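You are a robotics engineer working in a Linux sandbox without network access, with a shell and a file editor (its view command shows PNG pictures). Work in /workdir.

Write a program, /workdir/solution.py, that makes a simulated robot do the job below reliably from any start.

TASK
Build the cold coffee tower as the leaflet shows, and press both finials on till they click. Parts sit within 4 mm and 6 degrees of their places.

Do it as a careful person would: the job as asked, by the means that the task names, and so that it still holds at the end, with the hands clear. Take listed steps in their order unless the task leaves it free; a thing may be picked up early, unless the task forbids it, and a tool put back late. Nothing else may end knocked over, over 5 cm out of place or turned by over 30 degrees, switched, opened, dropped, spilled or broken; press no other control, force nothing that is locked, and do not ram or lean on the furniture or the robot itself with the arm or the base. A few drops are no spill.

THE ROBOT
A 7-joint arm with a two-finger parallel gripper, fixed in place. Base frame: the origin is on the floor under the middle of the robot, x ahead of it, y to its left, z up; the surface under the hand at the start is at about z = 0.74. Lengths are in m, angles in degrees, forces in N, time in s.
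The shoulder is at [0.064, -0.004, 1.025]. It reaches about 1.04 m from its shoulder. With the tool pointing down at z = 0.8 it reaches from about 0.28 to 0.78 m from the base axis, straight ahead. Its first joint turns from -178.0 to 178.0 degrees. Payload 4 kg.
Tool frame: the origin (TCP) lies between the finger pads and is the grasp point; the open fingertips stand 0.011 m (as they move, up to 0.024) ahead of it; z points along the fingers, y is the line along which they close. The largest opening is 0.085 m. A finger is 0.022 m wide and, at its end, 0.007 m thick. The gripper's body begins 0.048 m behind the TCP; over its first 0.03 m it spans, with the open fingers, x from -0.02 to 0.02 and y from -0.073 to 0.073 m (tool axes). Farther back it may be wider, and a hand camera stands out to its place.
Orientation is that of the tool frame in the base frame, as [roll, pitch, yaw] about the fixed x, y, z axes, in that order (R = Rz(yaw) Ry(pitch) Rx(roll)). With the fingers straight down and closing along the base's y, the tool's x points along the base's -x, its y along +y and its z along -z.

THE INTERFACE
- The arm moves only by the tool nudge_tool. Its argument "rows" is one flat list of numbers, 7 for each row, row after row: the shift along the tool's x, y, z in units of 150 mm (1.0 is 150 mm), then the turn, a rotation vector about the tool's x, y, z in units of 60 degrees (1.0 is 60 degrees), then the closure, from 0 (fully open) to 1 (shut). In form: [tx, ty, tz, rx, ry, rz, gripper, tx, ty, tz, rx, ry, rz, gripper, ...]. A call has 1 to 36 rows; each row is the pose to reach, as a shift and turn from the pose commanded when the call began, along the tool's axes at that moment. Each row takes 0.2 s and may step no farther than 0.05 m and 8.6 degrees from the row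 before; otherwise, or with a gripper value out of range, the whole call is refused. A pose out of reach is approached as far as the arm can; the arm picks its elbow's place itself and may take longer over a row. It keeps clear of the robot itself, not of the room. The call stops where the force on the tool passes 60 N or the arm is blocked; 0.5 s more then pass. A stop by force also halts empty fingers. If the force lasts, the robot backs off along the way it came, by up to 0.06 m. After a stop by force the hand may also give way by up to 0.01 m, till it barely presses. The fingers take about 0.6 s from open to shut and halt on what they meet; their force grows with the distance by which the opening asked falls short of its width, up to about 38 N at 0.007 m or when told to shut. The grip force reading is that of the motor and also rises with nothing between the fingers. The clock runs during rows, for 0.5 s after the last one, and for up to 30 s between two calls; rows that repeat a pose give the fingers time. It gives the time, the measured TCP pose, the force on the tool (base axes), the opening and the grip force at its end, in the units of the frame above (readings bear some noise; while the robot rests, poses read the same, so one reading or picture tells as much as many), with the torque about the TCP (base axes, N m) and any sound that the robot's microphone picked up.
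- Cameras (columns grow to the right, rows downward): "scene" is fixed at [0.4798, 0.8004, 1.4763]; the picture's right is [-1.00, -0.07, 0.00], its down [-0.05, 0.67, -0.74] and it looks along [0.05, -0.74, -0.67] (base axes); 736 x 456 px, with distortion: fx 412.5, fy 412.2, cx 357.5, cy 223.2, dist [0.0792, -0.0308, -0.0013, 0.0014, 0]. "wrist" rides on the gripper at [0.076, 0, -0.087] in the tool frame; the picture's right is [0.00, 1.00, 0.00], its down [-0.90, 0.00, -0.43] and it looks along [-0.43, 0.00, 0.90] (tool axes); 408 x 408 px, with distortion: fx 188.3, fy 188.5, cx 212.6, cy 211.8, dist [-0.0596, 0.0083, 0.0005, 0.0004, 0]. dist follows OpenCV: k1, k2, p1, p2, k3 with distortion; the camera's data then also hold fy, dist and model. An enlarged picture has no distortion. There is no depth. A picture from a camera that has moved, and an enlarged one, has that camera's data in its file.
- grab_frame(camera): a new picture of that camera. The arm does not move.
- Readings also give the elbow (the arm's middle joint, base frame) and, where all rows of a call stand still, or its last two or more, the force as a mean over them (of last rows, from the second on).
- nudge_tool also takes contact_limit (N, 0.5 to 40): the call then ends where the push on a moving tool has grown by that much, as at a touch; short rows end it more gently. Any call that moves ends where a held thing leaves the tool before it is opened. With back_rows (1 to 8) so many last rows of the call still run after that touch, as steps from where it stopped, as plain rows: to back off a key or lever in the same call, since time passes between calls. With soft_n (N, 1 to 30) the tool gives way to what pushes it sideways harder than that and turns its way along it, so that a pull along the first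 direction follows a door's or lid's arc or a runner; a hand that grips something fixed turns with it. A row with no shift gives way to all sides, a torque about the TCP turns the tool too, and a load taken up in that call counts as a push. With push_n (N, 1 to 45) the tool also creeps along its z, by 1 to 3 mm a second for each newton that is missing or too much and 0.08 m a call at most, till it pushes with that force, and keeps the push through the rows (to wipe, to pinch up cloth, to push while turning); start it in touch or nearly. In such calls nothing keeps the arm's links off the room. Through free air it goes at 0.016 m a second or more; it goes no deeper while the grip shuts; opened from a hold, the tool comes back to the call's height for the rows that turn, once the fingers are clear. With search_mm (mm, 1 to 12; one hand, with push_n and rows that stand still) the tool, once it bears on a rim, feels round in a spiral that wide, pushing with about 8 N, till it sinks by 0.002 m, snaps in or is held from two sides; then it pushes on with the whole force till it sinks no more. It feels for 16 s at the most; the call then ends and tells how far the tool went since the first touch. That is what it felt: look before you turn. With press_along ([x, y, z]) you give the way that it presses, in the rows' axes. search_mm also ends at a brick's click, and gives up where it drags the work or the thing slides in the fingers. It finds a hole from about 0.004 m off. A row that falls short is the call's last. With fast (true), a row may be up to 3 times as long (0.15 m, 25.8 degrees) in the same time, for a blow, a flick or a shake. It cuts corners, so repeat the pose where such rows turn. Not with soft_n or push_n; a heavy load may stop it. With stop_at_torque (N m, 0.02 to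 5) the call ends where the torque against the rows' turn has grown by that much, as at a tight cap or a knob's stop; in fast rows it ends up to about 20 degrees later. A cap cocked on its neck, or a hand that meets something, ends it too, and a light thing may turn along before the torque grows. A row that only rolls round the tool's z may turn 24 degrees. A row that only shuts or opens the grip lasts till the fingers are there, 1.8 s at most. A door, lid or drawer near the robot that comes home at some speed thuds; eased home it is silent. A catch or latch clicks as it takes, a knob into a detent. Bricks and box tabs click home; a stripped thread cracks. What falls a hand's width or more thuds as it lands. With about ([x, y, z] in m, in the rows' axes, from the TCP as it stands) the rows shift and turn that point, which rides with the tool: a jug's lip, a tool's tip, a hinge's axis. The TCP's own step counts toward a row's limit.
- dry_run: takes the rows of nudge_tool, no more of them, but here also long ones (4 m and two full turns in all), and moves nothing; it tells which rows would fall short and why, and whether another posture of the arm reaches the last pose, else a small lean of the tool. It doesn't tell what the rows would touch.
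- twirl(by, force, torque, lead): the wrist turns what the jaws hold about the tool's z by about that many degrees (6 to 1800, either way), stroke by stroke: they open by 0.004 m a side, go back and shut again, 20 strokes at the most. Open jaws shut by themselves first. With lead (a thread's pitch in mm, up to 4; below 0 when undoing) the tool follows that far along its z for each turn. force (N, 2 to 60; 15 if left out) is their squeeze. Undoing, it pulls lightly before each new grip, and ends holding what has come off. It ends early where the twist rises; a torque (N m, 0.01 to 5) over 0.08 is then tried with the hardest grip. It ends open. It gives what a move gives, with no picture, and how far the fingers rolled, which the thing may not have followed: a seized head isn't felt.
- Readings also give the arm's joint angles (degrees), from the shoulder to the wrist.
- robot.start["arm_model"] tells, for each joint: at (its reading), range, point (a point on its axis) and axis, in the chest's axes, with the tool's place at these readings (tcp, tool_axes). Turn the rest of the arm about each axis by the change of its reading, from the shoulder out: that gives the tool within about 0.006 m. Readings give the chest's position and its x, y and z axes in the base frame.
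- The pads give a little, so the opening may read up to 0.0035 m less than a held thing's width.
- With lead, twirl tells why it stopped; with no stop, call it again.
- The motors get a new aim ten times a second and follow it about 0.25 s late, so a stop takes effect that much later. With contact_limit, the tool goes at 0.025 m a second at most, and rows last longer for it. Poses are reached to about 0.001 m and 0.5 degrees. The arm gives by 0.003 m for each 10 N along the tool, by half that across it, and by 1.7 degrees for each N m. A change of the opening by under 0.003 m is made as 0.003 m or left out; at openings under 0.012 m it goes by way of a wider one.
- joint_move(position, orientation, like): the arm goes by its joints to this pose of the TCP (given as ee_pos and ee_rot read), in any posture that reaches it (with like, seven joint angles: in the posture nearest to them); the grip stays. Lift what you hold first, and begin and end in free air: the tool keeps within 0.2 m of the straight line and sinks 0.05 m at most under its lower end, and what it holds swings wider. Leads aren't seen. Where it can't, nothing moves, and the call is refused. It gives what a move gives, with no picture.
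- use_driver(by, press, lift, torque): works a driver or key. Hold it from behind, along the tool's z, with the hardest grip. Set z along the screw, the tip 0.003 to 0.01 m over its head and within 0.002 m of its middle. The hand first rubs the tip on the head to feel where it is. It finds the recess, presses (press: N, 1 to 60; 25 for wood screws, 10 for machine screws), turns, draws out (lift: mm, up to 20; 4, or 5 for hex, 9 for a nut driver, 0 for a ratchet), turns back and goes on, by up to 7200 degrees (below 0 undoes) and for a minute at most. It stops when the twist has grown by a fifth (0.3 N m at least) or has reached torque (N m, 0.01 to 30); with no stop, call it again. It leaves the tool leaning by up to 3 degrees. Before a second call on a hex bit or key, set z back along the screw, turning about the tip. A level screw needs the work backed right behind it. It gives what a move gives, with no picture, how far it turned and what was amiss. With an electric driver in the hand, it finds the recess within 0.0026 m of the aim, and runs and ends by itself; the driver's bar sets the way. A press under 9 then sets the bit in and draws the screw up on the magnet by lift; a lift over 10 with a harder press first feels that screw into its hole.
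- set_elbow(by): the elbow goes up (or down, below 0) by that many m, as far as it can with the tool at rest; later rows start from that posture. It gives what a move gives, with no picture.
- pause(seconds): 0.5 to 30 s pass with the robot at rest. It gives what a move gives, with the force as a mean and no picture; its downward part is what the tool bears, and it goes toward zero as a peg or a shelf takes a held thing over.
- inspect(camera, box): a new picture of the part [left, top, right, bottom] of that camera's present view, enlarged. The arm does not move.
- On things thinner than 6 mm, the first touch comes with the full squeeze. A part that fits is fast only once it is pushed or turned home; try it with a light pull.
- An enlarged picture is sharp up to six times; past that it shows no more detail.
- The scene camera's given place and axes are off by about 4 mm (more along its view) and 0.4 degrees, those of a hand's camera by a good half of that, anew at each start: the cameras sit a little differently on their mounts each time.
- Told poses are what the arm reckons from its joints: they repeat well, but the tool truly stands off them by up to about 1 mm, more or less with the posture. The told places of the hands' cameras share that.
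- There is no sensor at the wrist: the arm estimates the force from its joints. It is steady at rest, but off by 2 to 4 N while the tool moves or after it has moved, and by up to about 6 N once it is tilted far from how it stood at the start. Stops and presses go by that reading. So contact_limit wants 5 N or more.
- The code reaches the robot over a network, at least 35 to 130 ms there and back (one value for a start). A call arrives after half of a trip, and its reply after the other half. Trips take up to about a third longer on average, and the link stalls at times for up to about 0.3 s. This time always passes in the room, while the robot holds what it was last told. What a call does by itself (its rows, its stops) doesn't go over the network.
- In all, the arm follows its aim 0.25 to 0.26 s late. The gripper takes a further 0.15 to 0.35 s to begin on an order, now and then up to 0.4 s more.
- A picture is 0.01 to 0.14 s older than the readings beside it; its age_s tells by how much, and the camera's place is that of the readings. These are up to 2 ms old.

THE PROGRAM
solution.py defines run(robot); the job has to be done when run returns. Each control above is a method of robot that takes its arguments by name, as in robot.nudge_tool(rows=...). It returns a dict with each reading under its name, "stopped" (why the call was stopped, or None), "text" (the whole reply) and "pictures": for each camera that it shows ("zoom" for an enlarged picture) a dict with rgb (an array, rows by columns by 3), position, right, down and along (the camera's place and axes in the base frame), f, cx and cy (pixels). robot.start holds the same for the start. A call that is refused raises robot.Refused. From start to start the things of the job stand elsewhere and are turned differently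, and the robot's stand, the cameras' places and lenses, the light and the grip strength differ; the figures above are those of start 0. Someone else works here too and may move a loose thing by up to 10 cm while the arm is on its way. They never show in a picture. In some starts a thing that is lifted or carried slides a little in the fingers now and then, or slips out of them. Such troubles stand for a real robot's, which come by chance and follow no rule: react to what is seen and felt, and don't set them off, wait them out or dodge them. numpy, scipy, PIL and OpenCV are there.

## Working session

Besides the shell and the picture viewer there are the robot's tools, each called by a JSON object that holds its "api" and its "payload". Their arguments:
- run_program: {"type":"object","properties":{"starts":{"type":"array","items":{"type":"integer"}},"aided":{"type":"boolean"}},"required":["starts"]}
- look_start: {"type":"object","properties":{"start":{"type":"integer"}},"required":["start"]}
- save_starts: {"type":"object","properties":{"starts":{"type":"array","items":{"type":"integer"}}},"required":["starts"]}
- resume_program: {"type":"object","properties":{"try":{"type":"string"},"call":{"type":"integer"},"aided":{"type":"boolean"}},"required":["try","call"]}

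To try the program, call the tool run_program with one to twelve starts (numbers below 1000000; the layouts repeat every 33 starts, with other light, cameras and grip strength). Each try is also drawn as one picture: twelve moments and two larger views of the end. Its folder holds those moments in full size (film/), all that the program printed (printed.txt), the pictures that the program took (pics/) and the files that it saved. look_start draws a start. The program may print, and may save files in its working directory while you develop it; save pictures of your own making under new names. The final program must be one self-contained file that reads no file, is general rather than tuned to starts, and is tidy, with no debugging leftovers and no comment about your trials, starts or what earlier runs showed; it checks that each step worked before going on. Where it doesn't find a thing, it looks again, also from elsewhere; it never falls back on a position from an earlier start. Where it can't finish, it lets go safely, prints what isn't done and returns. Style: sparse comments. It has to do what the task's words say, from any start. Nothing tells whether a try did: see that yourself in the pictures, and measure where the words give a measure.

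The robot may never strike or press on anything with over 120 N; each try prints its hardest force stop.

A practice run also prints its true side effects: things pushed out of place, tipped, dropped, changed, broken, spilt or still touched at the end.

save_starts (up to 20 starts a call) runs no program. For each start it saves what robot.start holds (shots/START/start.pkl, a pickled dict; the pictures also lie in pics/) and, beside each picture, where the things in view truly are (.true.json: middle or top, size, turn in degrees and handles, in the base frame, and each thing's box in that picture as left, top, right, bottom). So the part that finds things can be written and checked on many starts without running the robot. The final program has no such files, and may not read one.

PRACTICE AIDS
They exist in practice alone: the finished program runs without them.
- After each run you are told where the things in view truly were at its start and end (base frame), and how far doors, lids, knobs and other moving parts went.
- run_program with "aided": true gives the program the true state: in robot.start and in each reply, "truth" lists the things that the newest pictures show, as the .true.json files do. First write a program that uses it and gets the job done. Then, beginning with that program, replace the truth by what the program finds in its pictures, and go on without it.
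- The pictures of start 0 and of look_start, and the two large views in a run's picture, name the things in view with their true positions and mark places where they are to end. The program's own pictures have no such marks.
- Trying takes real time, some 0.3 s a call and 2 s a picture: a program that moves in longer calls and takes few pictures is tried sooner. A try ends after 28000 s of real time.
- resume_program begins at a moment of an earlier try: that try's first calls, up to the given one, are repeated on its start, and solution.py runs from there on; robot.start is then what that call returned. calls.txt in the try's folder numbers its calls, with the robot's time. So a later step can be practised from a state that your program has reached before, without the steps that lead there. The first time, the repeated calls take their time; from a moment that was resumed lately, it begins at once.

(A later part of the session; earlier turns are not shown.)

```bash
cd /workdir; cat dev/m3_fit.py dev/m5_arm.py dev/x_survey.py dev/off.py
```

```text
# ---------------------------------------------------------------- pictures and edge fitting

def camera_frame(pic):
    axes = np.c_[pic['right'], pic['down'], pic['along']]
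    return frame(Rotation.from_matrix(axes).as_matrix(), pic['position'])


class View:
    """An undistorted picture. `told` is the camera's place as read, `T` the place as corrected."""

    def __init__(self, pic, error=np.eye(4), gap=0.085):
        self.rgb = np.ascontiguousarray(pic['rgb'][..., :3], np.uint8)
        self.f, self.c = pic['f'], np.array([pic['cx'], pic['cy']]) - 0.5
        self.size = np.array(self.rgb.shape[1::-1])
        self.told = camera_frame(pic)
        self.T = self.told @ error
        self.gap = gap
        lab = cv2.cvtColor(cv2.GaussianBlur(self.rgb.astype(np.float32) / 255, (0, 0), 0.7), cv2.COLOR_RGB2Lab)
        lab[..., 1:] *= 1.5
        self.gx, self.gy = (cv2.Scharr(lab, -1, *d) / 32 for d in ((1, 0), (0, 1)))

    def pixels(self, p):
        """Picture coordinates of points given in the camera's frame."""
        return p[..., :2] / np.maximum(p[..., 2:], 1e-3) * self.f + self.c

    def inside(self, u, margin=2):
        return ((u > margin) & (u < self.size - 1 - margin)).all(-1)

    def crossings(self, u, n, reach):
        """Edges that cross the normals n within reach pixels of u: their offsets and strengths."""
        k = np.arange(-reach, reach + 1, dtype=float)
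        at = (u[:, None] + n[:, None] * k[:, None]).astype(np.float32)
        gx, gy = (cv2.remap(g, at, None, cv2.INTER_LINEAR) for g in (self.gx, self.gy))
        across = ((gx * n[:, :1, None] + gy * n[:, 1:, None]) ** 2).sum(2)
        square = across / ((gx ** 2 + gy ** 2).sum(2) + 1e-6)
        g = np.sqrt(across)
        a, b, c = g[:, :-2], g[:, 1:-1], g[:, 2:]
        peak = (b > a) & (b >= c)
        offset = k[1:-1] + np.where(peak, 0.5 * (a - c) / np.minimum(a - 2 * b + c, -1e-6), 0)
        return offset, peak * b / (b + 4) * np.minimum(b / 1.5, 1) * square[:, 1:-1] ** 6


def hidden(solids, eye, points, slack=0.6 * MM):
    rays = points - eye
    length = np.linalg.norm(rays, axis=1)
    out = np.zeros(len(points), bool)
    for s in solids:
        if not s.clear:
            out |= s.trace(eye, rays / length[:, None])[0] < length - slack
    return out


def outline(view, solids, T, screens=(), spacing=5):
    """The edges of solids at T (camera frame) that the view shows: points, pixels and normals."""
    eye = inv(T)[:3, 3]
    step = max(spacing * np.linalg.norm(eye) / view.f, 1.2 * MM)
    p, t = (np.vstack(a) for a in zip(*[s.edges(eye, step) for s in solids]))
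    u = view.pixels(carry(T, p))
    d = view.pixels(carry(T, p + t * 1e-4)) - u
    keep = view.inside(u) & (np.linalg.norm(d, axis=1) > 0.25e-4 * view.f / np.linalg.norm(eye))
    keep[keep] = ~hidden(solids, eye, p[keep])
    for others, S in screens:
        M = inv(S) @ view.T
        keep[keep] = ~hidden(others, M[:3, 3], carry(M @ T, p[keep]), 1.5 * MM)
    return p[keep], u[keep], unit(d[keep])[:, ::-1] * [1, -1]


def fit_edges(sightings, spread, reach=3 * MM):
    """Finds the parameters x that lay the models' edges on the pictures' edges.

    A sighting is (view, solids, place, screens), where place(x) is the model's pose in the
    camera's frame; spread is the prior's deviation for each parameter. Returns x and, for each
    sighting, how well its edges are borne out (0 to 1) and how many there are."""
    spread = np.asarray(spread, float)
    x = np.zeros(len(spread))
    support = [(0.0, 0)] * len(sightings)
    for blur in [reach * 0.55 ** i for i in range(8) if reach * 0.55 ** i > 0.3 * MM] + [0]:
        terms = []
        for i, (view, solids, place, screens) in enumerate(sightings):
            T = place(x)
            p, u, n = outline(view, solids, T, screens)
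            if len(p) < 8:
                support[i] = (0.0, 0)
                continue
            sigma = max(0.8, blur * view.f / carry(T, p)[:, 2].mean())
            J = np.column_stack([((view.pixels(carry(place(x + 1e-5 * e), p)) - u) * n).sum(1) / 1e-5
                                 for e in np.eye(len(x))])
            terms.append((i, J, sigma, *view.crossings(u, n, int(2.5 * sigma + 3))))
        dx = np.zeros(len(x))
        for _ in range(8):
            H, g = np.diag(spread ** -2), -x / spread ** 2
            for i, J, sigma, offset, strength in terms:
                w = strength * np.exp(-0.5 * ((offset - (J @ dx)[:, None]) / sigma) ** 2)
                support[i] = (float(w.max(1).mean()), len(w))
                total = w.sum(1)
                weight = total / (total + 0.25) / sigma ** 2 * 0.3
                H += J.T * weight @ J
                g += J.T @ (weight * (w * offset).sum(1) / (total + 1e-9))
            dx = np.linalg.solve(H, g)
        x = x + dx
    return x, support


# ---------------------------------------------------------------- the arm

MOUNT = frame(np.c_[EY, [-0.9026, 0, -0.4305], [-0.4305, 0, 0.9026]], [0.0755, 0, -0.0867])
OPEN = 0.085


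def reading_pose(reading):
    return frame(Rotation.from_euler('xyz', reading['ee_rot'], degrees=True).as_matrix(), reading['ee_pos'])


class Kinematics:
    def __init__(self, start):
        model, chest = start['arm_model'], np.array(start['chest axes'])
        self.q0, self.limits = np.radians(model['at']), np.radians(model['range'])
        self.points = np.array(model['point']) @ chest + start['chest position']
        self.axes = unit(np.array(model['axis']) @ chest)
        self.T0 = reading_pose(start)
        self.K = np.array([np.cross(np.eye(3), a) for a in self.axes])

    def forward(self, q):
        """Tool poses, joint places and joint axes for rows of joint angles."""
        T = np.tile(np.eye(4), (len(q), 1, 1))
        places, axes = np.empty((2, len(q), 7, 3))
        for i, K in enumerate(self.K):
            R = T[:, :3, :3]
            places[:, i], axes[:, i] = R @ self.points[i] + T[:, :3, 3], R @ self.axes[i]
            d = (q[:, i] - self.q0[i])[:, None, None]
            T[:, :3, :3] = R @ (np.eye(3) + np.sin(d) * K + (1 - np.cos(d)) * (K @ K))
            T[:, :3, 3] = places[:, i] - T[:, :3, :3] @ self.points[i]
        return T @ self.T0, places, axes

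    def solve(self, goals, seed=None):
        """Elbow-up joint angles for a stack of tool poses, and whether each is reached."""
        if seed is None:
            q = np.tile(np.radians([0, 30, 0, 80, 0, 60, 0]), (len(goals), 1))
            wrist = goals[:, :3, 3] - 0.3 * goals[:, :3, 2]
            q[:, 0] = np.arctan2(wrist[:, 1], wrist[:, 0] - self.points[0, 0])
            D = np.swapaxes(self.forward(q)[0], 1, 2) @ goals
            q[:, 6] = -np.arctan2(D[:, 1, 0] - D[:, 0, 1], D[:, 0, 0] + D[:, 1, 1])
        else:
            q = np.broadcast_to(seed, (len(goals), 7)).copy()
        low, high = (self.limits + np.radians([[4, -4]] * 3 + [[10, -3]] + [[4, -4]] * 2 + [[6, -6]])).T
        for i in range(30):
            T, places, axes = self.forward(q)
            spin = Rotation.from_matrix(goals[:, :3, :3] @ np.swapaxes(T[:, :3, :3], 1, 2)).as_rotvec()
            error = np.hstack([goals[:, :3, 3] - T[:, :3, 3], 0.3 * spin])
            J = np.concatenate([np.cross(axes, T[:, None, :3, 3] - places), 0.3 * axes], 2)
            Jt = np.swapaxes(J, 1, 2)
            pull = -0.3 * (i < 20) * q * [0, 0, 1, 0, 0.1, 0, 0]
            rest = error[..., None] - Jt @ pull[..., None]
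            dq = pull + (J @ np.linalg.solve(Jt @ J + 3e-4 * np.eye(6), rest))[..., 0]
            q = q + dq / np.maximum(1, np.abs(dq).max(1, keepdims=True) / 0.4)
            if seed is None and i < 20:
                q[:, 6] = (q[:, 6] + np.pi) % (2 * np.pi) - np.pi
            q = np.clip(q, low, high)
        return q, np.linalg.norm(error, axis=1) < 1.5 * MM


def between(A, B, step=0.045, turn_step=8.0):
    """Poses on the straight way from A to B, without A."""
    spin = Rotation.from_matrix(A[:3, :3].T @ B[:3, :3]).as_rotvec()
    shift = B[:3, 3] - A[:3, 3]
    n = int(np.ceil(max(np.linalg.norm(shift) / step, np.degrees(np.linalg.norm(spin)) / turn_step, 1e-9)))
    return [frame(A[:3, :3] @ Rotation.from_rotvec(spin * t).as_matrix(), A[:3, 3] + shift * t)
            for t in np.arange(1, n + 1) / n]


import pickle
DOWN=np.diag([-1.,1,-1])
class A:
    def __init__(s,robot):
        s.r=robot;s.K=Kinematics(robot.start);s.last=robot.start;s.T=reading_pose(robot.start);s.g=0.;s.log=[]
    def send(s,poses,**kw):
        for i in range(0,len(poses),36):
            rows=[]
            for P in poses[i:i+36]:
                x=untwist(inv(s.T)@P);rows+=list(x[:3]/.15)+list(np.degrees(x[3:])/60)+[s.g]
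            t0=s.last['time']
            s.last=r=s.r.nudge_tool(rows=[float(v) for v in rows],**kw)
            s.T=P
            e=untwist(inv(P)@reading_pose(r))
            q,ok=s.K.solve(P[None])
            if 0: print(len(rows)//7,'rows',round(r['time']-t0,1),'s err',np.round(e[:3]*1e3,1),np.round(np.degrees(e[3:]),1),r['stopped'],'q',r['joint angles'],np.round(np.degrees(q[0])),'F',r['ft_force'],r['finger_gap'],r['grasp_force'])
            if r['stopped'] or np.linalg.norm(e[:3])>.003:
                s.T=reading_pose(r); return
    def line(s,P,**kw): s.send(between(s.T,P),**kw)
    def via(s,P):
        q0=np.radians(s.last['joint angles']);q,ok=s.K.solve(P[None])
        if not ok[0]: print('UNREACH',P[:3,3])
        Ts=s.K.forward(q0+(q[0]-q0)*np.linspace(0,1,200)[:,None])[0]
        out=[s.T]
        for T in Ts[1:]:
            x=untwist(inv(out[-1])@T)
            if np.linalg.norm(x[:3])>.04 or np.degrees(np.linalg.norm(x[3:]))>6.5: out.append(T)
        s.send(out[1:]+between(out[-1],P))
    def grip(s,gap):
        s.g=float(np.clip(1-gap/.085,0,1)); s.send([s.T])
    def zoom(s,cam,X,half,tag):
        ref=s.r.start['pictures'][cam]
        C=camera_frame(ref) if cam=='scene' else s.T@MOUNT
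        c=carry(inv(C),X);x=c[:2]/c[2];k=ref['dist'];r2=x@x;u=x*(1+k[0]*r2+k[1]*r2*r2)*ref['f']+[ref['cx'],ref['cy']]
        h=max(34,half/c[2]*ref['f']);H,W=ref['rgb'].shape[:2]
        b=[int(np.clip(u[0]-h,0,W)),int(np.clip(u[1]-h,0,H)),int(np.clip(u[0]+h,0,W)),int(np.clip(u[1]+h,0,H))]
        r=s.r.inspect(camera=cam,box=b);s.log.append((tag,cam,s.T,s.last,r['pictures']['zoom']))

def gaze(eye,direction,heading,lead=16.5):
    z=unit(direction);x=unit(np.cross(z,heading));C=np.c_[x,np.cross(z,x),z]@turn(EX,-lead)
    return frame(C,eye)@inv(MOUNT)
def run(robot):
    a=A(robot);log=[]
    ys=np.linspace(-.5,.5,6)
    if a.T[1,3]>0: ys=ys[::-1]
    st=[gaze([.40,y,1.15],-EZ,turn(EZ,55)@[.4,y,0]) for y in ys]+[gaze([.63-.1*abs(y),y,1.15],[.05,0,-1],turn(EZ,-30)@[.6,y,0]) for y in ys[::-1]]
    a.line(shifted(a.T,EZ*max(0,1.05-a.T[2,3])))
    for i,P in enumerate(st):
        a.via(P)
        log.append(('survey',a.T,a.last,robot.inspect(camera='wrist',box=[92,20,332,260])['pictures']['zoom']))
        if i==2: log.append(('fingers',a.T,a.last,robot.inspect(camera='wrist',box=[112,170,312,370])['pictures']['zoom']))
    pickle.dump((robot.start,log),open('log.pkl','wb'))
import pickle,sys,time,json,glob,os
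def load(*names):
    return ''.join(open(f'/workdir/dev/{n}.py').read() for n in names)
def draw(view,items,scale=2,col=(0,255,255)):
    im=cv2.resize(view.rgb[...,::-1],None,fx=scale,fy=scale,interpolation=cv2.INTER_CUBIC)
    for it in items:
        solids,T=it[:2]
        p,u,n=outline(view,solids,inv(view.T)@T,it[2] if len(it)>2 else (),spacing=4)
        for a in (u+.5)*scale-.5: cv2.circle(im,(int(a[0]*16),int(a[1]*16)),12,col,-1,cv2.LINE_AA,4)
    return im
def sheet(ims,cols,name='/workdir/pics/a.png'):
    h=max(i.shape[0] for i in ims);w=max(i.shape[1] for i in ims)
    W=np.zeros((h*((len(ims)+cols-1)//cols),w*cols,3),np.uint8)
    for k,i in enumerate(ims): W[k//cols*h:k//cols*h+i.shape[0],k%cols*w:k%cols*w+i.shape[1]]=i
    cv2.imwrite(name,W)
```

{"api": "run_program", "payload": {"starts": [12,13,14,15,16,17,18,19,20,21,22,23]}}

```text
start 12: the program ran to its end; ended at 29 s after 26 calls; force stops 0; side effects: none; picture: runs/011_start12/film.png
truly, at the start (base frame, m): tower base middle [0.567, -0.066, 0.76], turned -88.0 degrees; medium post middle [0.678, 0.299, 0.812], turned -87.0 degrees; medium post middle [0.68, 0.249, 0.812], turned -87.0 degrees; tower shelf middle [0.522, 0.11, 0.746], turned -1.0 degrees; short post middle [0.761, 0.171, 0.751], turned 116.0 degrees; short post middle [0.402, 0.044, 0.78], turned -21.0 degrees; tower shelf middle [0.502, 0.193, 0.746], turned 3.0 degrees; long post middle [0.673, 0.399, 0.824], turned -87.0 degrees; long post middle [0.676, 0.349, 0.824], turned -87.0 degrees; tower shelf middle [0.453, 0.352, 0.746], turned 7.0 degrees; small carafe middle [0.72, -0.082, 0.776], turned -170.0 degrees; china funnel middle [0.72, -0.189, 0.758], turned 112.0 degrees; amber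 beaker middle [0.744, -0.42, 0.778], turned 71.0 degrees; grounds basket middle [0.5, -0.224, 0.768], turned -157.0 degrees; spreader disc middle [0.446, -0.481, 0.748], turned 82.0 degrees; drip valve middle [0.552, -0.397, 0.764], turned -111.0 degrees
truly, at the end (base frame, m): tower base middle [0.567, -0.066, 0.76], turned -88.0 degrees; medium post middle [0.678, 0.299, 0.812], turned -87.0 degrees; medium post middle [0.68, 0.249, 0.812], turned -87.0 degrees; tower shelf middle [0.522, 0.11, 0.746], turned -1.0 degrees; short post middle [0.761, 0.171, 0.751], turned 116.0 degrees; short post middle [0.402, 0.044, 0.78], turned -21.0 degrees; tower shelf middle [0.502, 0.193, 0.746], turned 3.0 degrees; long post middle [0.673, 0.399, 0.824], turned -87.0 degrees; long post middle [0.676, 0.349, 0.824], turned -87.0 degrees; tower shelf middle [0.453, 0.352, 0.746], turned 7.0 degrees; small carafe middle [0.72, -0.082, 0.776], turned -170.0 degrees; china funnel middle [0.72, -0.189, 0.758], turned 112.0 degrees; amber beaker middle [0.744, -0.42, 0.778], turned 71.0 degrees; grounds basket middle [0.5, -0.224, 0.768], turned -157.0 degrees; spreader disc middle [0.446, -0.481, 0.748], turned 82.0 degrees; drip valve middle [0.552, -0.397, 0.764], turned -111.0 degrees

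start 13: the program ran to its end; ended at 31 s after 26 calls; force stops 0; side effects: none; picture: runs/011_start13/film.png
truly, at the start (base frame, m): tower base middle [0.49, -0.013, 0.76], turned -87.0 degrees; medium post middle [0.561, 0.322, 0.812], turned -91.0 degrees; medium post middle [0.559, 0.272, 0.812], turned -91.0 degrees; tower shelf middle [0.354, 0.147, 0.746], turned -6.0 degrees; short post middle [0.603, 0.122, 0.78], turned 110.0 degrees; short post middle [0.352, 0.314, 0.78], turned 57.0 degrees; tower shelf middle [0.355, 0.241, 0.746], turned -1.0 degrees; long post middle [0.563, 0.422, 0.824], turned -91.0 degrees; long post middle [0.562, 0.372, 0.824], turned -91.0 degrees; tower shelf middle [0.385, 0.456, 0.746], turned -105.0 degrees; small carafe middle [0.344, -0.089, 0.776], turned -10.0 degrees; china funnel middle [0.633, -0.389, 0.758], turned -75.0 degrees; amber beaker middle [0.621, -0.246, 0.778], turned 9.0 degrees; grounds basket middle [0.359, 0.03, 0.768], turned -120.0 degrees; spreader disc middle [0.479, -0.541, 0.748], turned 176.0 degrees; drip valve middle [0.354, -0.376, 0.764], turned -112.0 degrees
truly, at the end (base frame, m): tower base middle [0.49, -0.013, 0.76], turned -87.0 degrees; medium post middle [0.561, 0.322, 0.812], turned -91.0 degrees; medium post middle [0.559, 0.272, 0.812], turned -91.0 degrees; tower shelf middle [0.354, 0.147, 0.746], turned -6.0 degrees; short post middle [0.603, 0.122, 0.78], turned 110.0 degrees; short post middle [0.352, 0.314, 0.78], turned 57.0 degrees; tower shelf middle [0.355, 0.241, 0.746], turned -1.0 degrees; long post middle [0.563, 0.422, 0.824], turned -91.0 degrees; long post middle [0.562, 0.372, 0.824], turned -91.0 degrees; tower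 shelf middle [0.385, 0.456, 0.746], turned -105.0 degrees; small carafe middle [0.344, -0.089, 0.776], turned -10.0 degrees; china funnel middle [0.633, -0.389, 0.758], turned -75.0 degrees; amber beaker middle [0.621, -0.246, 0.778], turned 9.0 degrees; grounds basket middle [0.359, 0.03, 0.768], turned -120.0 degrees; spreader disc middle [0.479, -0.541, 0.748], turned 176.0 degrees; drip valve middle [0.354, -0.376, 0.764], turned -112.0 degrees

start 14: the program ran to its end; ended at 30 s after 26 calls; force stops 0; side effects: none; picture: runs/011_start14/film.png
truly, at the start (base frame, m): tower base middle [0.387, -0.07, 0.76], turned 166.0 degrees; medium post middle [0.609, 0.263, 0.812], turned -96.0 degrees; medium post middle [0.604, 0.214, 0.812], turned -96.0 degrees; tower shelf middle [0.395, 0.097, 0.746], turned 12.0 degrees; short post middle [0.266, 0.104, 0.78], turned -25.0 degrees; short post middle [0.419, 0.353, 0.792], turned 136.0 degrees; tower shelf middle [0.338, 0.203, 0.746], turned 6.0 degrees; long post middle [0.619, 0.363, 0.824], turned -96.0 degrees; long post middle [0.614, 0.313, 0.824], turned -96.0 degrees; tower shelf middle [0.445, 0.328, 0.746], turned -23.0 degrees; small carafe middle [0.592, -0.013, 0.776], turned 165.0 degrees; china funnel middle [0.462, -0.24, 0.766], turned -75.0 degrees; amber beaker middle [0.466, -0.465, 0.778], turned -85.0 degrees; grounds basket middle [0.346, -0.234, 0.768], turned -93.0 degrees; spreader disc middle [0.654, -0.323, 0.748], turned -69.0 degrees; drip valve middle [0.659, -0.208, 0.764], turned 166.0 degrees
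truly, at the end (base frame, m): tower base middle [0.387, -0.07, 0.76], turned 166.0 degrees; medium post middle [0.609, 0.263, 0.812], turned -96.0 degrees; medium post middle [0.604, 0.214, 0.812], turned -96.0 degrees; tower shelf middle [0.395, 0.097, 0.746], turned 12.0 degrees; short post middle [0.266, 0.104, 0.78], turned -25.0 degrees; short post middle [0.419, 0.353, 0.792], turned 136.0 degrees; tower shelf middle [0.338, 0.203, 0.746], turned 6.0 degrees; long post middle [0.619, 0.363, 0.824], turned -96.0 degrees; long post middle [0.614, 0.313, 0.824], turned -96.0 degrees; tower shelf middle [0.445, 0.328, 0.746], turned -23.0 degrees; small carafe middle [0.592, -0.013, 0.776], turned 165.0 degrees; china funnel middle [0.462, -0.24, 0.766], turned -75.0 degrees; amber beaker middle [0.466, -0.465, 0.778], turned -85.0 degrees; grounds basket middle [0.346, -0.234, 0.768], turned -93.0 degrees; spreader disc middle [0.654, -0.323, 0.748], turned -69.0 degrees; drip valve middle [0.659, -0.208, 0.764], turned 166.0 degrees

start 15: the program ran to its end; ended at 26 s after 26 calls; force stops 0; side effects: none; picture: runs/011_start15/film.png
truly, at the start (base frame, m): tower base middle [0.458, -0.065, 0.76], turned 0.0 degrees; medium post middle [0.559, 0.327, 0.812], turned -82.0 degrees; medium post middle [0.566, 0.278, 0.812], turned -82.0 degrees; tower shelf middle [0.55, 0.085, 0.746], turned 174.0 degrees; short post middle [0.318, 0.196, 0.78], turned 158.0 degrees; short post middle [0.504, 0.013, 0.763], turned 169.0 degrees; tower shelf middle [0.348, 0.154, 0.746], turned -1.0 degrees; long post middle [0.544, 0.426, 0.824], turned -82.0 degrees; long post middle [0.552, 0.377, 0.824], turned -82.0 degrees; tower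 shelf middle [0.402, 0.262, 0.746], turned -6.0 degrees; small carafe middle [0.408, -0.211, 0.776], turned -20.0 degrees; china funnel middle [0.351, 0.064, 0.766], turned -178.0 degrees; amber beaker middle [0.47, -0.41, 0.778], turned 55.0 degrees; grounds basket middle [0.294, -0.056, 0.768], turned 97.0 degrees; spreader disc middle [0.363, -0.402, 0.748], turned -87.0 degrees; drip valve middle [0.352, -0.489, 0.764], turned 70.0 degrees
truly, at the end (base frame, m): tower base middle [0.458, -0.065, 0.76], turned 0.0 degrees; medium post middle [0.559, 0.327, 0.812], turned -82.0 degrees; medium post middle [0.566, 0.278, 0.812], turned -82.0 degrees; tower shelf middle [0.55, 0.085, 0.746], turned 174.0 degrees; short post middle [0.318, 0.196, 0.78], turned 158.0 degrees; short post middle [0.504, 0.013, 0.763], turned 169.0 degrees; tower shelf middle [0.348, 0.154, 0.746], turned -1.0 degrees; long post middle [0.544, 0.426, 0.824], turned -82.0 degrees; long post middle [0.552, 0.377, 0.824], turned -82.0 degrees; tower shelf middle [0.402, 0.262, 0.746], turned -6.0 degrees; small carafe middle [0.408, -0.211, 0.776], turned -20.0 degrees; china funnel middle [0.351, 0.064, 0.766], turned -178.0 degrees; amber beaker middle [0.47, -0.41, 0.778], turned 55.0 degrees; grounds basket middle [0.294, -0.056, 0.768], turned 97.0 degrees; spreader disc middle [0.363, -0.402, 0.748], turned -87.0 degrees; drip valve middle [0.352, -0.489, 0.764], turned 70.0 degrees

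start 16: the program ran to its end; ended at 26 s after 26 calls; force stops 0; side effects: none; picture: runs/011_start16/film.png
truly, at the start (base frame, m): tower base middle [0.51, -0.02, 0.76], turned -173.0 degrees; medium post middle [0.555, 0.305, 0.812], turned -90.0 degrees; medium post middle [0.555, 0.255, 0.812], turned -90.0 degrees; tower shelf middle [0.39, 0.128, 0.746], turned 9.0 degrees; short post middle [0.597, 0.26, 0.78], turned -109.0 degrees; short post middle [0.614, 0.138, 0.78], turned -122.0 degrees; tower shelf middle [0.383, 0.273, 0.746], turned 30.0 degrees; long post middle [0.555, 0.405, 0.824], turned -90.0 degrees; long post middle [0.555, 0.355, 0.824], turned -90.0 degrees; tower shelf middle [0.565, 0.518, 0.746], turned -164.0 degrees; small carafe middle [0.327, -0.094, 0.776], turned -168.0 degrees; china funnel middle [0.28, 0.026, 0.766], turned 8.0 degrees; amber beaker middle [0.314, -0.336, 0.778], turned -76.0 degrees; grounds basket middle [0.438, -0.147, 0.768], turned 3.0 degrees; spreader disc middle [0.67, -0.335, 0.748], turned 113.0 degrees; drip valve middle [0.425, -0.395, 0.764], turned 2.0 degrees
truly, at the end (base frame, m): tower base middle [0.51, -0.02, 0.76], turned -173.0 degrees; medium post middle [0.555, 0.305, 0.812], turned -90.0 degrees; medium post middle [0.555, 0.255, 0.812], turned -90.0 degrees; tower shelf middle [0.39, 0.128, 0.746], turned 9.0 degrees; short post middle [0.597, 0.26, 0.78], turned -109.0 degrees; short post middle [0.614, 0.138, 0.78], turned -122.0 degrees; tower shelf middle [0.383, 0.273, 0.746], turned 30.0 degrees; long post middle [0.555, 0.405, 0.824], turned -90.0 degrees; long post middle [0.555, 0.355, 0.824], turned -90.0 degrees; tower shelf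 middle [0.565, 0.518, 0.746], turned -164.0 degrees; small carafe middle [0.327, -0.094, 0.776], turned -168.0 degrees; china funnel middle [0.28, 0.026, 0.766], turned 8.0 degrees; amber beaker middle [0.314, -0.336, 0.778], turned -76.0 degrees; grounds basket middle [0.438, -0.147, 0.768], turned 3.0 degrees; spreader disc middle [0.67, -0.335, 0.748], turned 113.0 degrees; drip valve middle [0.425, -0.395, 0.764], turned 2.0 degrees

start 17: the program ran to its end; ended at 31 s after 26 calls; force stops 0; side effects: none; picture: runs/011_start17/film.png
truly, at the start (base frame, m): tower base middle [0.44, 0.029, 0.76], turned -161.0 degrees; medium post middle [0.533, 0.383, 0.812], turned -92.0 degrees; medium post middle [0.531, 0.333, 0.812], turned -92.0 degrees; tower shelf middle [0.287, 0.2, 0.746], turned -3.0 degrees; short post middle [0.202, 0.309, 0.78], turned -32.0 degrees; short post middle [0.37, 0.455, 0.78], turned 175.0 degrees; tower shelf middle [0.31, 0.289, 0.746], turned 4.0 degrees; long post middle [0.536, 0.483, 0.824], turned -92.0 degrees; long post middle [0.534, 0.433, 0.824], turned -92.0 degrees; tower shelf middle [0.365, 0.549, 0.746], turned 167.0 degrees; small carafe middle [0.253, -0.063, 0.776], turned 80.0 degrees; china funnel middle [0.575, -0.134, 0.766], turned 166.0 degrees; amber beaker middle [0.584, -0.373, 0.778], turned -100.0 degrees; grounds basket middle [0.302, -0.416, 0.768], turned 46.0 degrees; spreader disc middle [0.31, -0.165, 0.748], turned 131.0 degrees; drip valve middle [0.561, -0.278, 0.756], turned 16.0 degrees
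truly, at the end (base frame, m): tower base middle [0.44, 0.029, 0.76], turned -161.0 degrees; medium post middle [0.533, 0.383, 0.812], turned -92.0 degrees; medium post middle [0.531, 0.333, 0.812], turned -92.0 degrees; tower shelf middle [0.287, 0.2, 0.746], turned -3.0 degrees; short post middle [0.202, 0.309, 0.78], turned -32.0 degrees; short post middle [0.37, 0.455, 0.78], turned 175.0 degrees; tower shelf middle [0.31, 0.289, 0.746], turned 4.0 degrees; long post middle [0.536, 0.483, 0.824], turned -92.0 degrees; long post middle [0.534, 0.433, 0.824], turned -92.0 degrees; tower shelf middle [0.365, 0.549, 0.746], turned 167.0 degrees; small carafe middle [0.253, -0.063, 0.776], turned 80.0 degrees; china funnel middle [0.575, -0.134, 0.766], turned 166.0 degrees; amber beaker middle [0.584, -0.373, 0.778], turned -100.0 degrees; grounds basket middle [0.302, -0.416, 0.768], turned 46.0 degrees; spreader disc middle [0.31, -0.165, 0.748], turned 131.0 degrees; drip valve middle [0.561, -0.278, 0.756], turned 16.0 degrees

start 18: the program ran to its end; ended at 27 s after 26 calls; force stops 0; side effects: none; picture: runs/011_start18/film.png
truly, at the start (base frame, m): tower base middle [0.577, -0.074, 0.76], turned 27.0 degrees; medium post middle [0.667, 0.223, 0.812], turned -76.0 degrees; medium post middle [0.679, 0.175, 0.812], turned -76.0 degrees; tower shelf middle [0.485, 0.09, 0.746], turned 0.0 degrees; short post middle [0.518, 0.185, 0.792], turned -151.0 degrees; short post middle [0.459, 0.078, 0.792], turned -164.0 degrees; tower shelf middle [0.473, 0.191, 0.746], turned -1.0 degrees; long post middle [0.642, 0.32, 0.824], turned -76.0 degrees; long post middle [0.655, 0.272, 0.824], turned -76.0 degrees; tower shelf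 middle [0.448, 0.469, 0.746], turned 93.0 degrees; small carafe middle [0.394, -0.049, 0.776], turned -123.0 degrees; china funnel middle [0.574, -0.484, 0.758], turned -100.0 degrees; amber beaker middle [0.441, -0.422, 0.778], turned -140.0 degrees; grounds basket middle [0.542, -0.319, 0.768], turned 94.0 degrees; spreader disc middle [0.43, -0.271, 0.748], turned -175.0 degrees; drip valve middle [0.506, -0.536, 0.764], turned -26.0 degrees
truly, at the end (base frame, m): tower base middle [0.577, -0.074, 0.76], turned 27.0 degrees; medium post middle [0.667, 0.223, 0.812], turned -76.0 degrees; medium post middle [0.679, 0.175, 0.812], turned -76.0 degrees; tower shelf middle [0.485, 0.09, 0.746], turned 0.0 degrees; short post middle [0.518, 0.185, 0.792], turned -151.0 degrees; short post middle [0.459, 0.078, 0.792], turned -164.0 degrees; tower shelf middle [0.473, 0.191, 0.746], turned -1.0 degrees; long post middle [0.642, 0.32, 0.824], turned -76.0 degrees; long post middle [0.655, 0.272, 0.824], turned -76.0 degrees; tower shelf middle [0.448, 0.469, 0.746], turned 93.0 degrees; small carafe middle [0.394, -0.049, 0.776], turned -123.0 degrees; china funnel middle [0.574, -0.484, 0.758], turned -100.0 degrees; amber beaker middle [0.441, -0.422, 0.778], turned -140.0 degrees; grounds basket middle [0.542, -0.319, 0.768], turned 94.0 degrees; spreader disc middle [0.43, -0.271, 0.748], turned -175.0 degrees; drip valve middle [0.506, -0.536, 0.764], turned -26.0 degrees

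start 19: the program ran to its end; ended at 31 s after 26 calls; force stops 0; side effects: none; picture: runs/011_start19/film.png
truly, at the start (base frame, m): tower base middle [0.567, -0.068, 0.76], turned 5.0 degrees; medium post middle [0.592, 0.199, 0.812], turned -92.0 degrees; medium post middle [0.59, 0.149, 0.812], turned -92.0 degrees; tower shelf middle [0.426, 0.093, 0.746], turned 1.0 degrees; short post middle [0.565, 0.4, 0.78], turned 127.0 degrees; short post middle [0.335, 0.275, 0.78], turned -68.0 degrees; tower shelf middle [0.409, 0.182, 0.746], turned 3.0 degrees; long post middle [0.594, 0.299, 0.824], turned -92.0 degrees; long post middle [0.593, 0.249, 0.824], turned -92.0 degrees; tower shelf middle [0.39, 0.376, 0.746], turned -176.0 degrees; small carafe middle [0.319, -0.308, 0.776], turned -16.0 degrees; china funnel middle [0.394, -0.041, 0.766], turned 65.0 degrees; amber beaker middle [0.353, -0.365, 0.767], turned -158.0 degrees; grounds basket middle [0.51, -0.33, 0.768], turned 14.0 degrees; spreader disc middle [0.392, -0.462, 0.748], turned -179.0 degrees; drip valve middle [0.69, -0.3, 0.764], turned 23.0 degrees
truly, at the end (base frame, m): tower base middle [0.567, -0.068, 0.76], turned 5.0 degrees; medium post middle [0.592, 0.199, 0.812], turned -92.0 degrees; medium post middle [0.59, 0.149, 0.812], turned -92.0 degrees; tower shelf middle [0.426, 0.093, 0.746], turned 1.0 degrees; short post middle [0.565, 0.4, 0.78], turned 127.0 degrees; short post middle [0.335, 0.275, 0.78], turned -68.0 degrees; tower shelf middle [0.409, 0.182, 0.746], turned 3.0 degrees; long post middle [0.594, 0.299, 0.824], turned -92.0 degrees; long post middle [0.593, 0.249, 0.824], turned -92.0 degrees; tower shelf middle [0.39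, 0.376, 0.746], turned -176.0 degrees; small carafe middle [0.319, -0.308, 0.776], turned -16.0 degrees; china funnel middle [0.394, -0.041, 0.766], turned 65.0 degrees; amber beaker middle [0.353, -0.365, 0.767], turned -158.0 degrees; grounds basket middle [0.51, -0.33, 0.768], turned 14.0 degrees; spreader disc middle [0.392, -0.462, 0.748], turned -179.0 degrees; drip valve middle [0.69, -0.3, 0.764], turned 23.0 degrees

start 20: the program ran to its end; ended at 27 s after 26 calls; force stops 0; side effects: none; picture: runs/011_start20/film.png
truly, at the start (base frame, m): tower base middle [0.458, 0.083, 0.76], turned -92.0 degrees; medium post middle [0.592, 0.412, 0.812], turned -91.0 degrees; medium post middle [0.591, 0.362, 0.812], turned -91.0 degrees; tower shelf middle [0.435, 0.261, 0.746], turned 179.0 degrees; short post middle [0.295, 0.233, 0.78], turned -68.0 degrees; short post middle [0.551, 0.493, 0.78], turned 108.0 degrees; tower shelf middle [0.415, 0.336, 0.746], turned -1.0 degrees; long post middle [0.594, 0.512, 0.824], turned -91.0 degrees; long post middle [0.593, 0.462, 0.824], turned -91.0 degrees; tower shelf middle [0.388, 0.468, 0.746], turned 143.0 degrees; small carafe middle [0.303, 0.095, 0.776], turned 146.0 degrees; china funnel middle [0.622, -0.091, 0.766], turned -118.0 degrees; amber beaker middle [0.468, -0.321, 0.778], turned 16.0 degrees; grounds basket middle [0.706, -0.275, 0.768], turned -8.0 degrees; spreader disc middle [0.404, -0.153, 0.748], turned 10.0 degrees; drip valve middle [0.753, -0.176, 0.764], turned 127.0 degrees
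truly, at the end (base frame, m): tower base middle [0.458, 0.083, 0.76], turned -92.0 degrees; medium post middle [0.592, 0.412, 0.812], turned -91.0 degrees; medium post middle [0.591, 0.362, 0.812], turned -91.0 degrees; tower shelf middle [0.435, 0.261, 0.746], turned 179.0 degrees; short post middle [0.295, 0.233, 0.78], turned -68.0 degrees; short post middle [0.551, 0.493, 0.78], turned 108.0 degrees; tower shelf middle [0.415, 0.336, 0.746], turned -1.0 degrees; long post middle [0.594, 0.512, 0.824], turned -91.0 degrees; long post middle [0.593, 0.462, 0.824], turned -91.0 degrees; tower shelf middle [0.388, 0.468, 0.746], turned 143.0 degrees; small carafe middle [0.303, 0.095, 0.776], turned 146.0 degrees; china funnel middle [0.622, -0.091, 0.766], turned -118.0 degrees; amber beaker middle [0.468, -0.321, 0.778], turned 16.0 degrees; grounds basket middle [0.706, -0.275, 0.768], turned -8.0 degrees; spreader disc middle [0.404, -0.153, 0.748], turned 10.0 degrees; drip valve middle [0.753, -0.176, 0.764], turned 127.0 degrees

start 21: the program ran to its end; ended at 32 s after 26 calls; force stops 0; side effects: none; picture: runs/011_start21/film.png
truly, at the start (base frame, m): tower base middle [0.517, 0.059, 0.76], turned 155.0 degrees; medium post middle [0.537, 0.362, 0.812], turned -90.0 degrees; medium post middle [0.537, 0.312, 0.812], turned -90.0 degrees; tower shelf middle [0.307, 0.086, 0.746], turned -92.0 degrees; short post middle [0.378, 0.246, 0.78], turned 156.0 degrees; short post middle [0.423, 0.52, 0.78], turned 101.0 degrees; tower shelf middle [0.39, 0.295, 0.746], turned 0.0 degrees; long post middle [0.537, 0.462, 0.824], turned -90.0 degrees; long post middle [0.537, 0.412, 0.824], turned -90.0 degrees; tower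 shelf middle [0.362, 0.395, 0.746], turned -7.0 degrees; small carafe middle [0.241, -0.103, 0.776], turned 47.0 degrees; china funnel middle [0.659, -0.244, 0.766], turned -170.0 degrees; amber beaker middle [0.445, -0.34, 0.778], turned 17.0 degrees; grounds basket middle [0.34, -0.057, 0.768], turned 138.0 degrees; spreader disc middle [0.319, -0.307, 0.748], turned -171.0 degrees; drip valve middle [0.45, -0.094, 0.764], turned -176.0 degrees
truly, at the end (base frame, m): tower base middle [0.517, 0.059, 0.76], turned 155.0 degrees; medium post middle [0.537, 0.362, 0.812], turned -90.0 degrees; medium post middle [0.537, 0.312, 0.812], turned -90.0 degrees; tower shelf middle [0.307, 0.086, 0.746], turned -92.0 degrees; short post middle [0.378, 0.246, 0.78], turned 156.0 degrees; short post middle [0.423, 0.52, 0.78], turned 101.0 degrees; tower shelf middle [0.39, 0.295, 0.746], turned 0.0 degrees; long post middle [0.537, 0.462, 0.824], turned -90.0 degrees; long post middle [0.537, 0.412, 0.824], turned -90.0 degrees; tower shelf middle [0.362, 0.395, 0.746], turned -7.0 degrees; small carafe middle [0.241, -0.103, 0.776], turned 47.0 degrees; china funnel middle [0.659, -0.244, 0.766], turned -170.0 degrees; amber beaker middle [0.445, -0.34, 0.778], turned 17.0 degrees; grounds basket middle [0.34, -0.057, 0.768], turned 138.0 degrees; spreader disc middle [0.319, -0.307, 0.748], turned -171.0 degrees; drip valve middle [0.45, -0.094, 0.764], turned -176.0 degrees

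start 22: the program ran to its end; ended at 26 s after 26 calls; force stops 0; side effects: none; picture: runs/011_start22/film.png
truly, at the start (base frame, m): tower base middle [0.567, -0.106, 0.76], turned 5.0 degrees; medium post middle [0.591, 0.173, 0.812], turned -89.0 degrees; medium post middle [0.591, 0.123, 0.812], turned -89.0 degrees; tower shelf middle [0.38, 0.045, 0.746], turned 117.0 degrees; short post middle [0.595, 0.527, 0.78], turned 122.0 degrees; short post middle [0.634, 0.202, 0.78], turned -17.0 degrees; tower shelf middle [0.401, 0.28, 0.746], turned 19.0 degrees; long post middle [0.59, 0.273, 0.824], turned -89.0 degrees; long post middle [0.59, 0.223, 0.824], turned -89.0 degrees; tower shelf middle [0.501, 0.483, 0.746], turned -147.0 degrees; small carafe middle [0.356, -0.231, 0.776], turned 89.0 degrees; china funnel middle [0.781, -0.454, 0.766], turned -16.0 degrees; amber beaker middle [0.588, -0.547, 0.778], turned 111.0 degrees; grounds basket middle [0.51, -0.242, 0.768], turned -91.0 degrees; spreader disc middle [0.454, -0.343, 0.748], turned 72.0 degrees; drip valve middle [0.66, -0.356, 0.756], turned -89.0 degrees
truly, at the end (base frame, m): tower base middle [0.567, -0.106, 0.76], turned 5.0 degrees; medium post middle [0.591, 0.173, 0.812], turned -89.0 degrees; medium post middle [0.591, 0.123, 0.812], turned -89.0 degrees; tower shelf middle [0.38, 0.045, 0.746], turned 117.0 degrees; short post middle [0.595, 0.527, 0.78], turned 122.0 degrees; short post middle [0.634, 0.202, 0.78], turned -17.0 degrees; tower shelf middle [0.401, 0.28, 0.746], turned 19.0 degrees; long post middle [0.59, 0.273, 0.824], turned -89.0 degrees; long post middle [0.59, 0.223, 0.824], turned -89.0 degrees; tower shelf middle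 [0.501, 0.483, 0.746], turned -147.0 degrees; small carafe middle [0.356, -0.231, 0.776], turned 89.0 degrees; china funnel middle [0.781, -0.454, 0.766], turned -16.0 degrees; amber beaker middle [0.588, -0.547, 0.778], turned 111.0 degrees; grounds basket middle [0.51, -0.242, 0.768], turned -91.0 degrees; spreader disc middle [0.454, -0.343, 0.748], turned 72.0 degrees; drip valve middle [0.66, -0.356, 0.756], turned -89.0 degrees

start 23: the program ran to its end; ended at 28 s after 26 calls; force stops 0; side effects: none; picture: runs/011_start23/film.png
truly, at the start (base frame, m): tower base middle [0.587, -0.036, 0.76], turned 7.0 degrees; medium post middle [0.644, 0.265, 0.812], turned -85.0 degrees; medium post middle [0.648, 0.216, 0.812], turned -85.0 degrees; tower shelf middle [0.495, 0.087, 0.746], turned 0.0 degrees; short post middle [0.397, 0.123, 0.78], turned -8.0 degrees; short post middle [0.591, 0.43, 0.78], turned -49.0 degrees; tower shelf middle [0.488, 0.187, 0.746], turned -1.0 degrees; long post middle [0.635, 0.365, 0.824], turned -85.0 degrees; long post middle [0.639, 0.315, 0.824], turned -85.0 degrees; tower shelf middle [0.507, 0.402, 0.746], turned 80.0 degrees; small carafe middle [0.399, 0.007, 0.776], turned 104.0 degrees; china funnel middle [0.741, -0.276, 0.766], turned -83.0 degrees; amber beaker middle [0.393, -0.386, 0.778], turned -40.0 degrees; grounds basket middle [0.389, -0.132, 0.768], turned 33.0 degrees; spreader disc middle [0.492, -0.5, 0.748], turned -88.0 degrees; drip valve middle [0.821, -0.231, 0.764], turned 170.0 degrees
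truly, at the end (base frame, m): tower base middle [0.587, -0.036, 0.76], turned 7.0 degrees; medium post middle [0.644, 0.265, 0.812], turned -85.0 degrees; medium post middle [0.648, 0.216, 0.812], turned -85.0 degrees; tower shelf middle [0.495, 0.087, 0.746], turned 0.0 degrees; short post middle [0.397, 0.123, 0.78], turned -8.0 degrees; short post middle [0.591, 0.43, 0.78], turned -49.0 degrees; tower shelf middle [0.488, 0.187, 0.746], turned -1.0 degrees; long post middle [0.635, 0.365, 0.824], turned -85.0 degrees; long post middle [0.639, 0.315, 0.824], turned -85.0 degrees; tower shelf middle [0.507, 0.402, 0.746], turned 80.0 degrees; small carafe middle [0.399, 0.007, 0.776], turned 104.0 degrees; amber beaker middle [0.393, -0.386, 0.778], turned -40.0 degrees; grounds basket middle [0.389, -0.132, 0.768], turned 33.0 degrees; spreader disc middle [0.492, -0.5, 0.748], turned -88.0 degrees; water flask middle [0.581, -0.548, 0.78], turned -126.0 degrees; finial middle [0.735, 0.154, 0.751], turned -14.0 degrees
```

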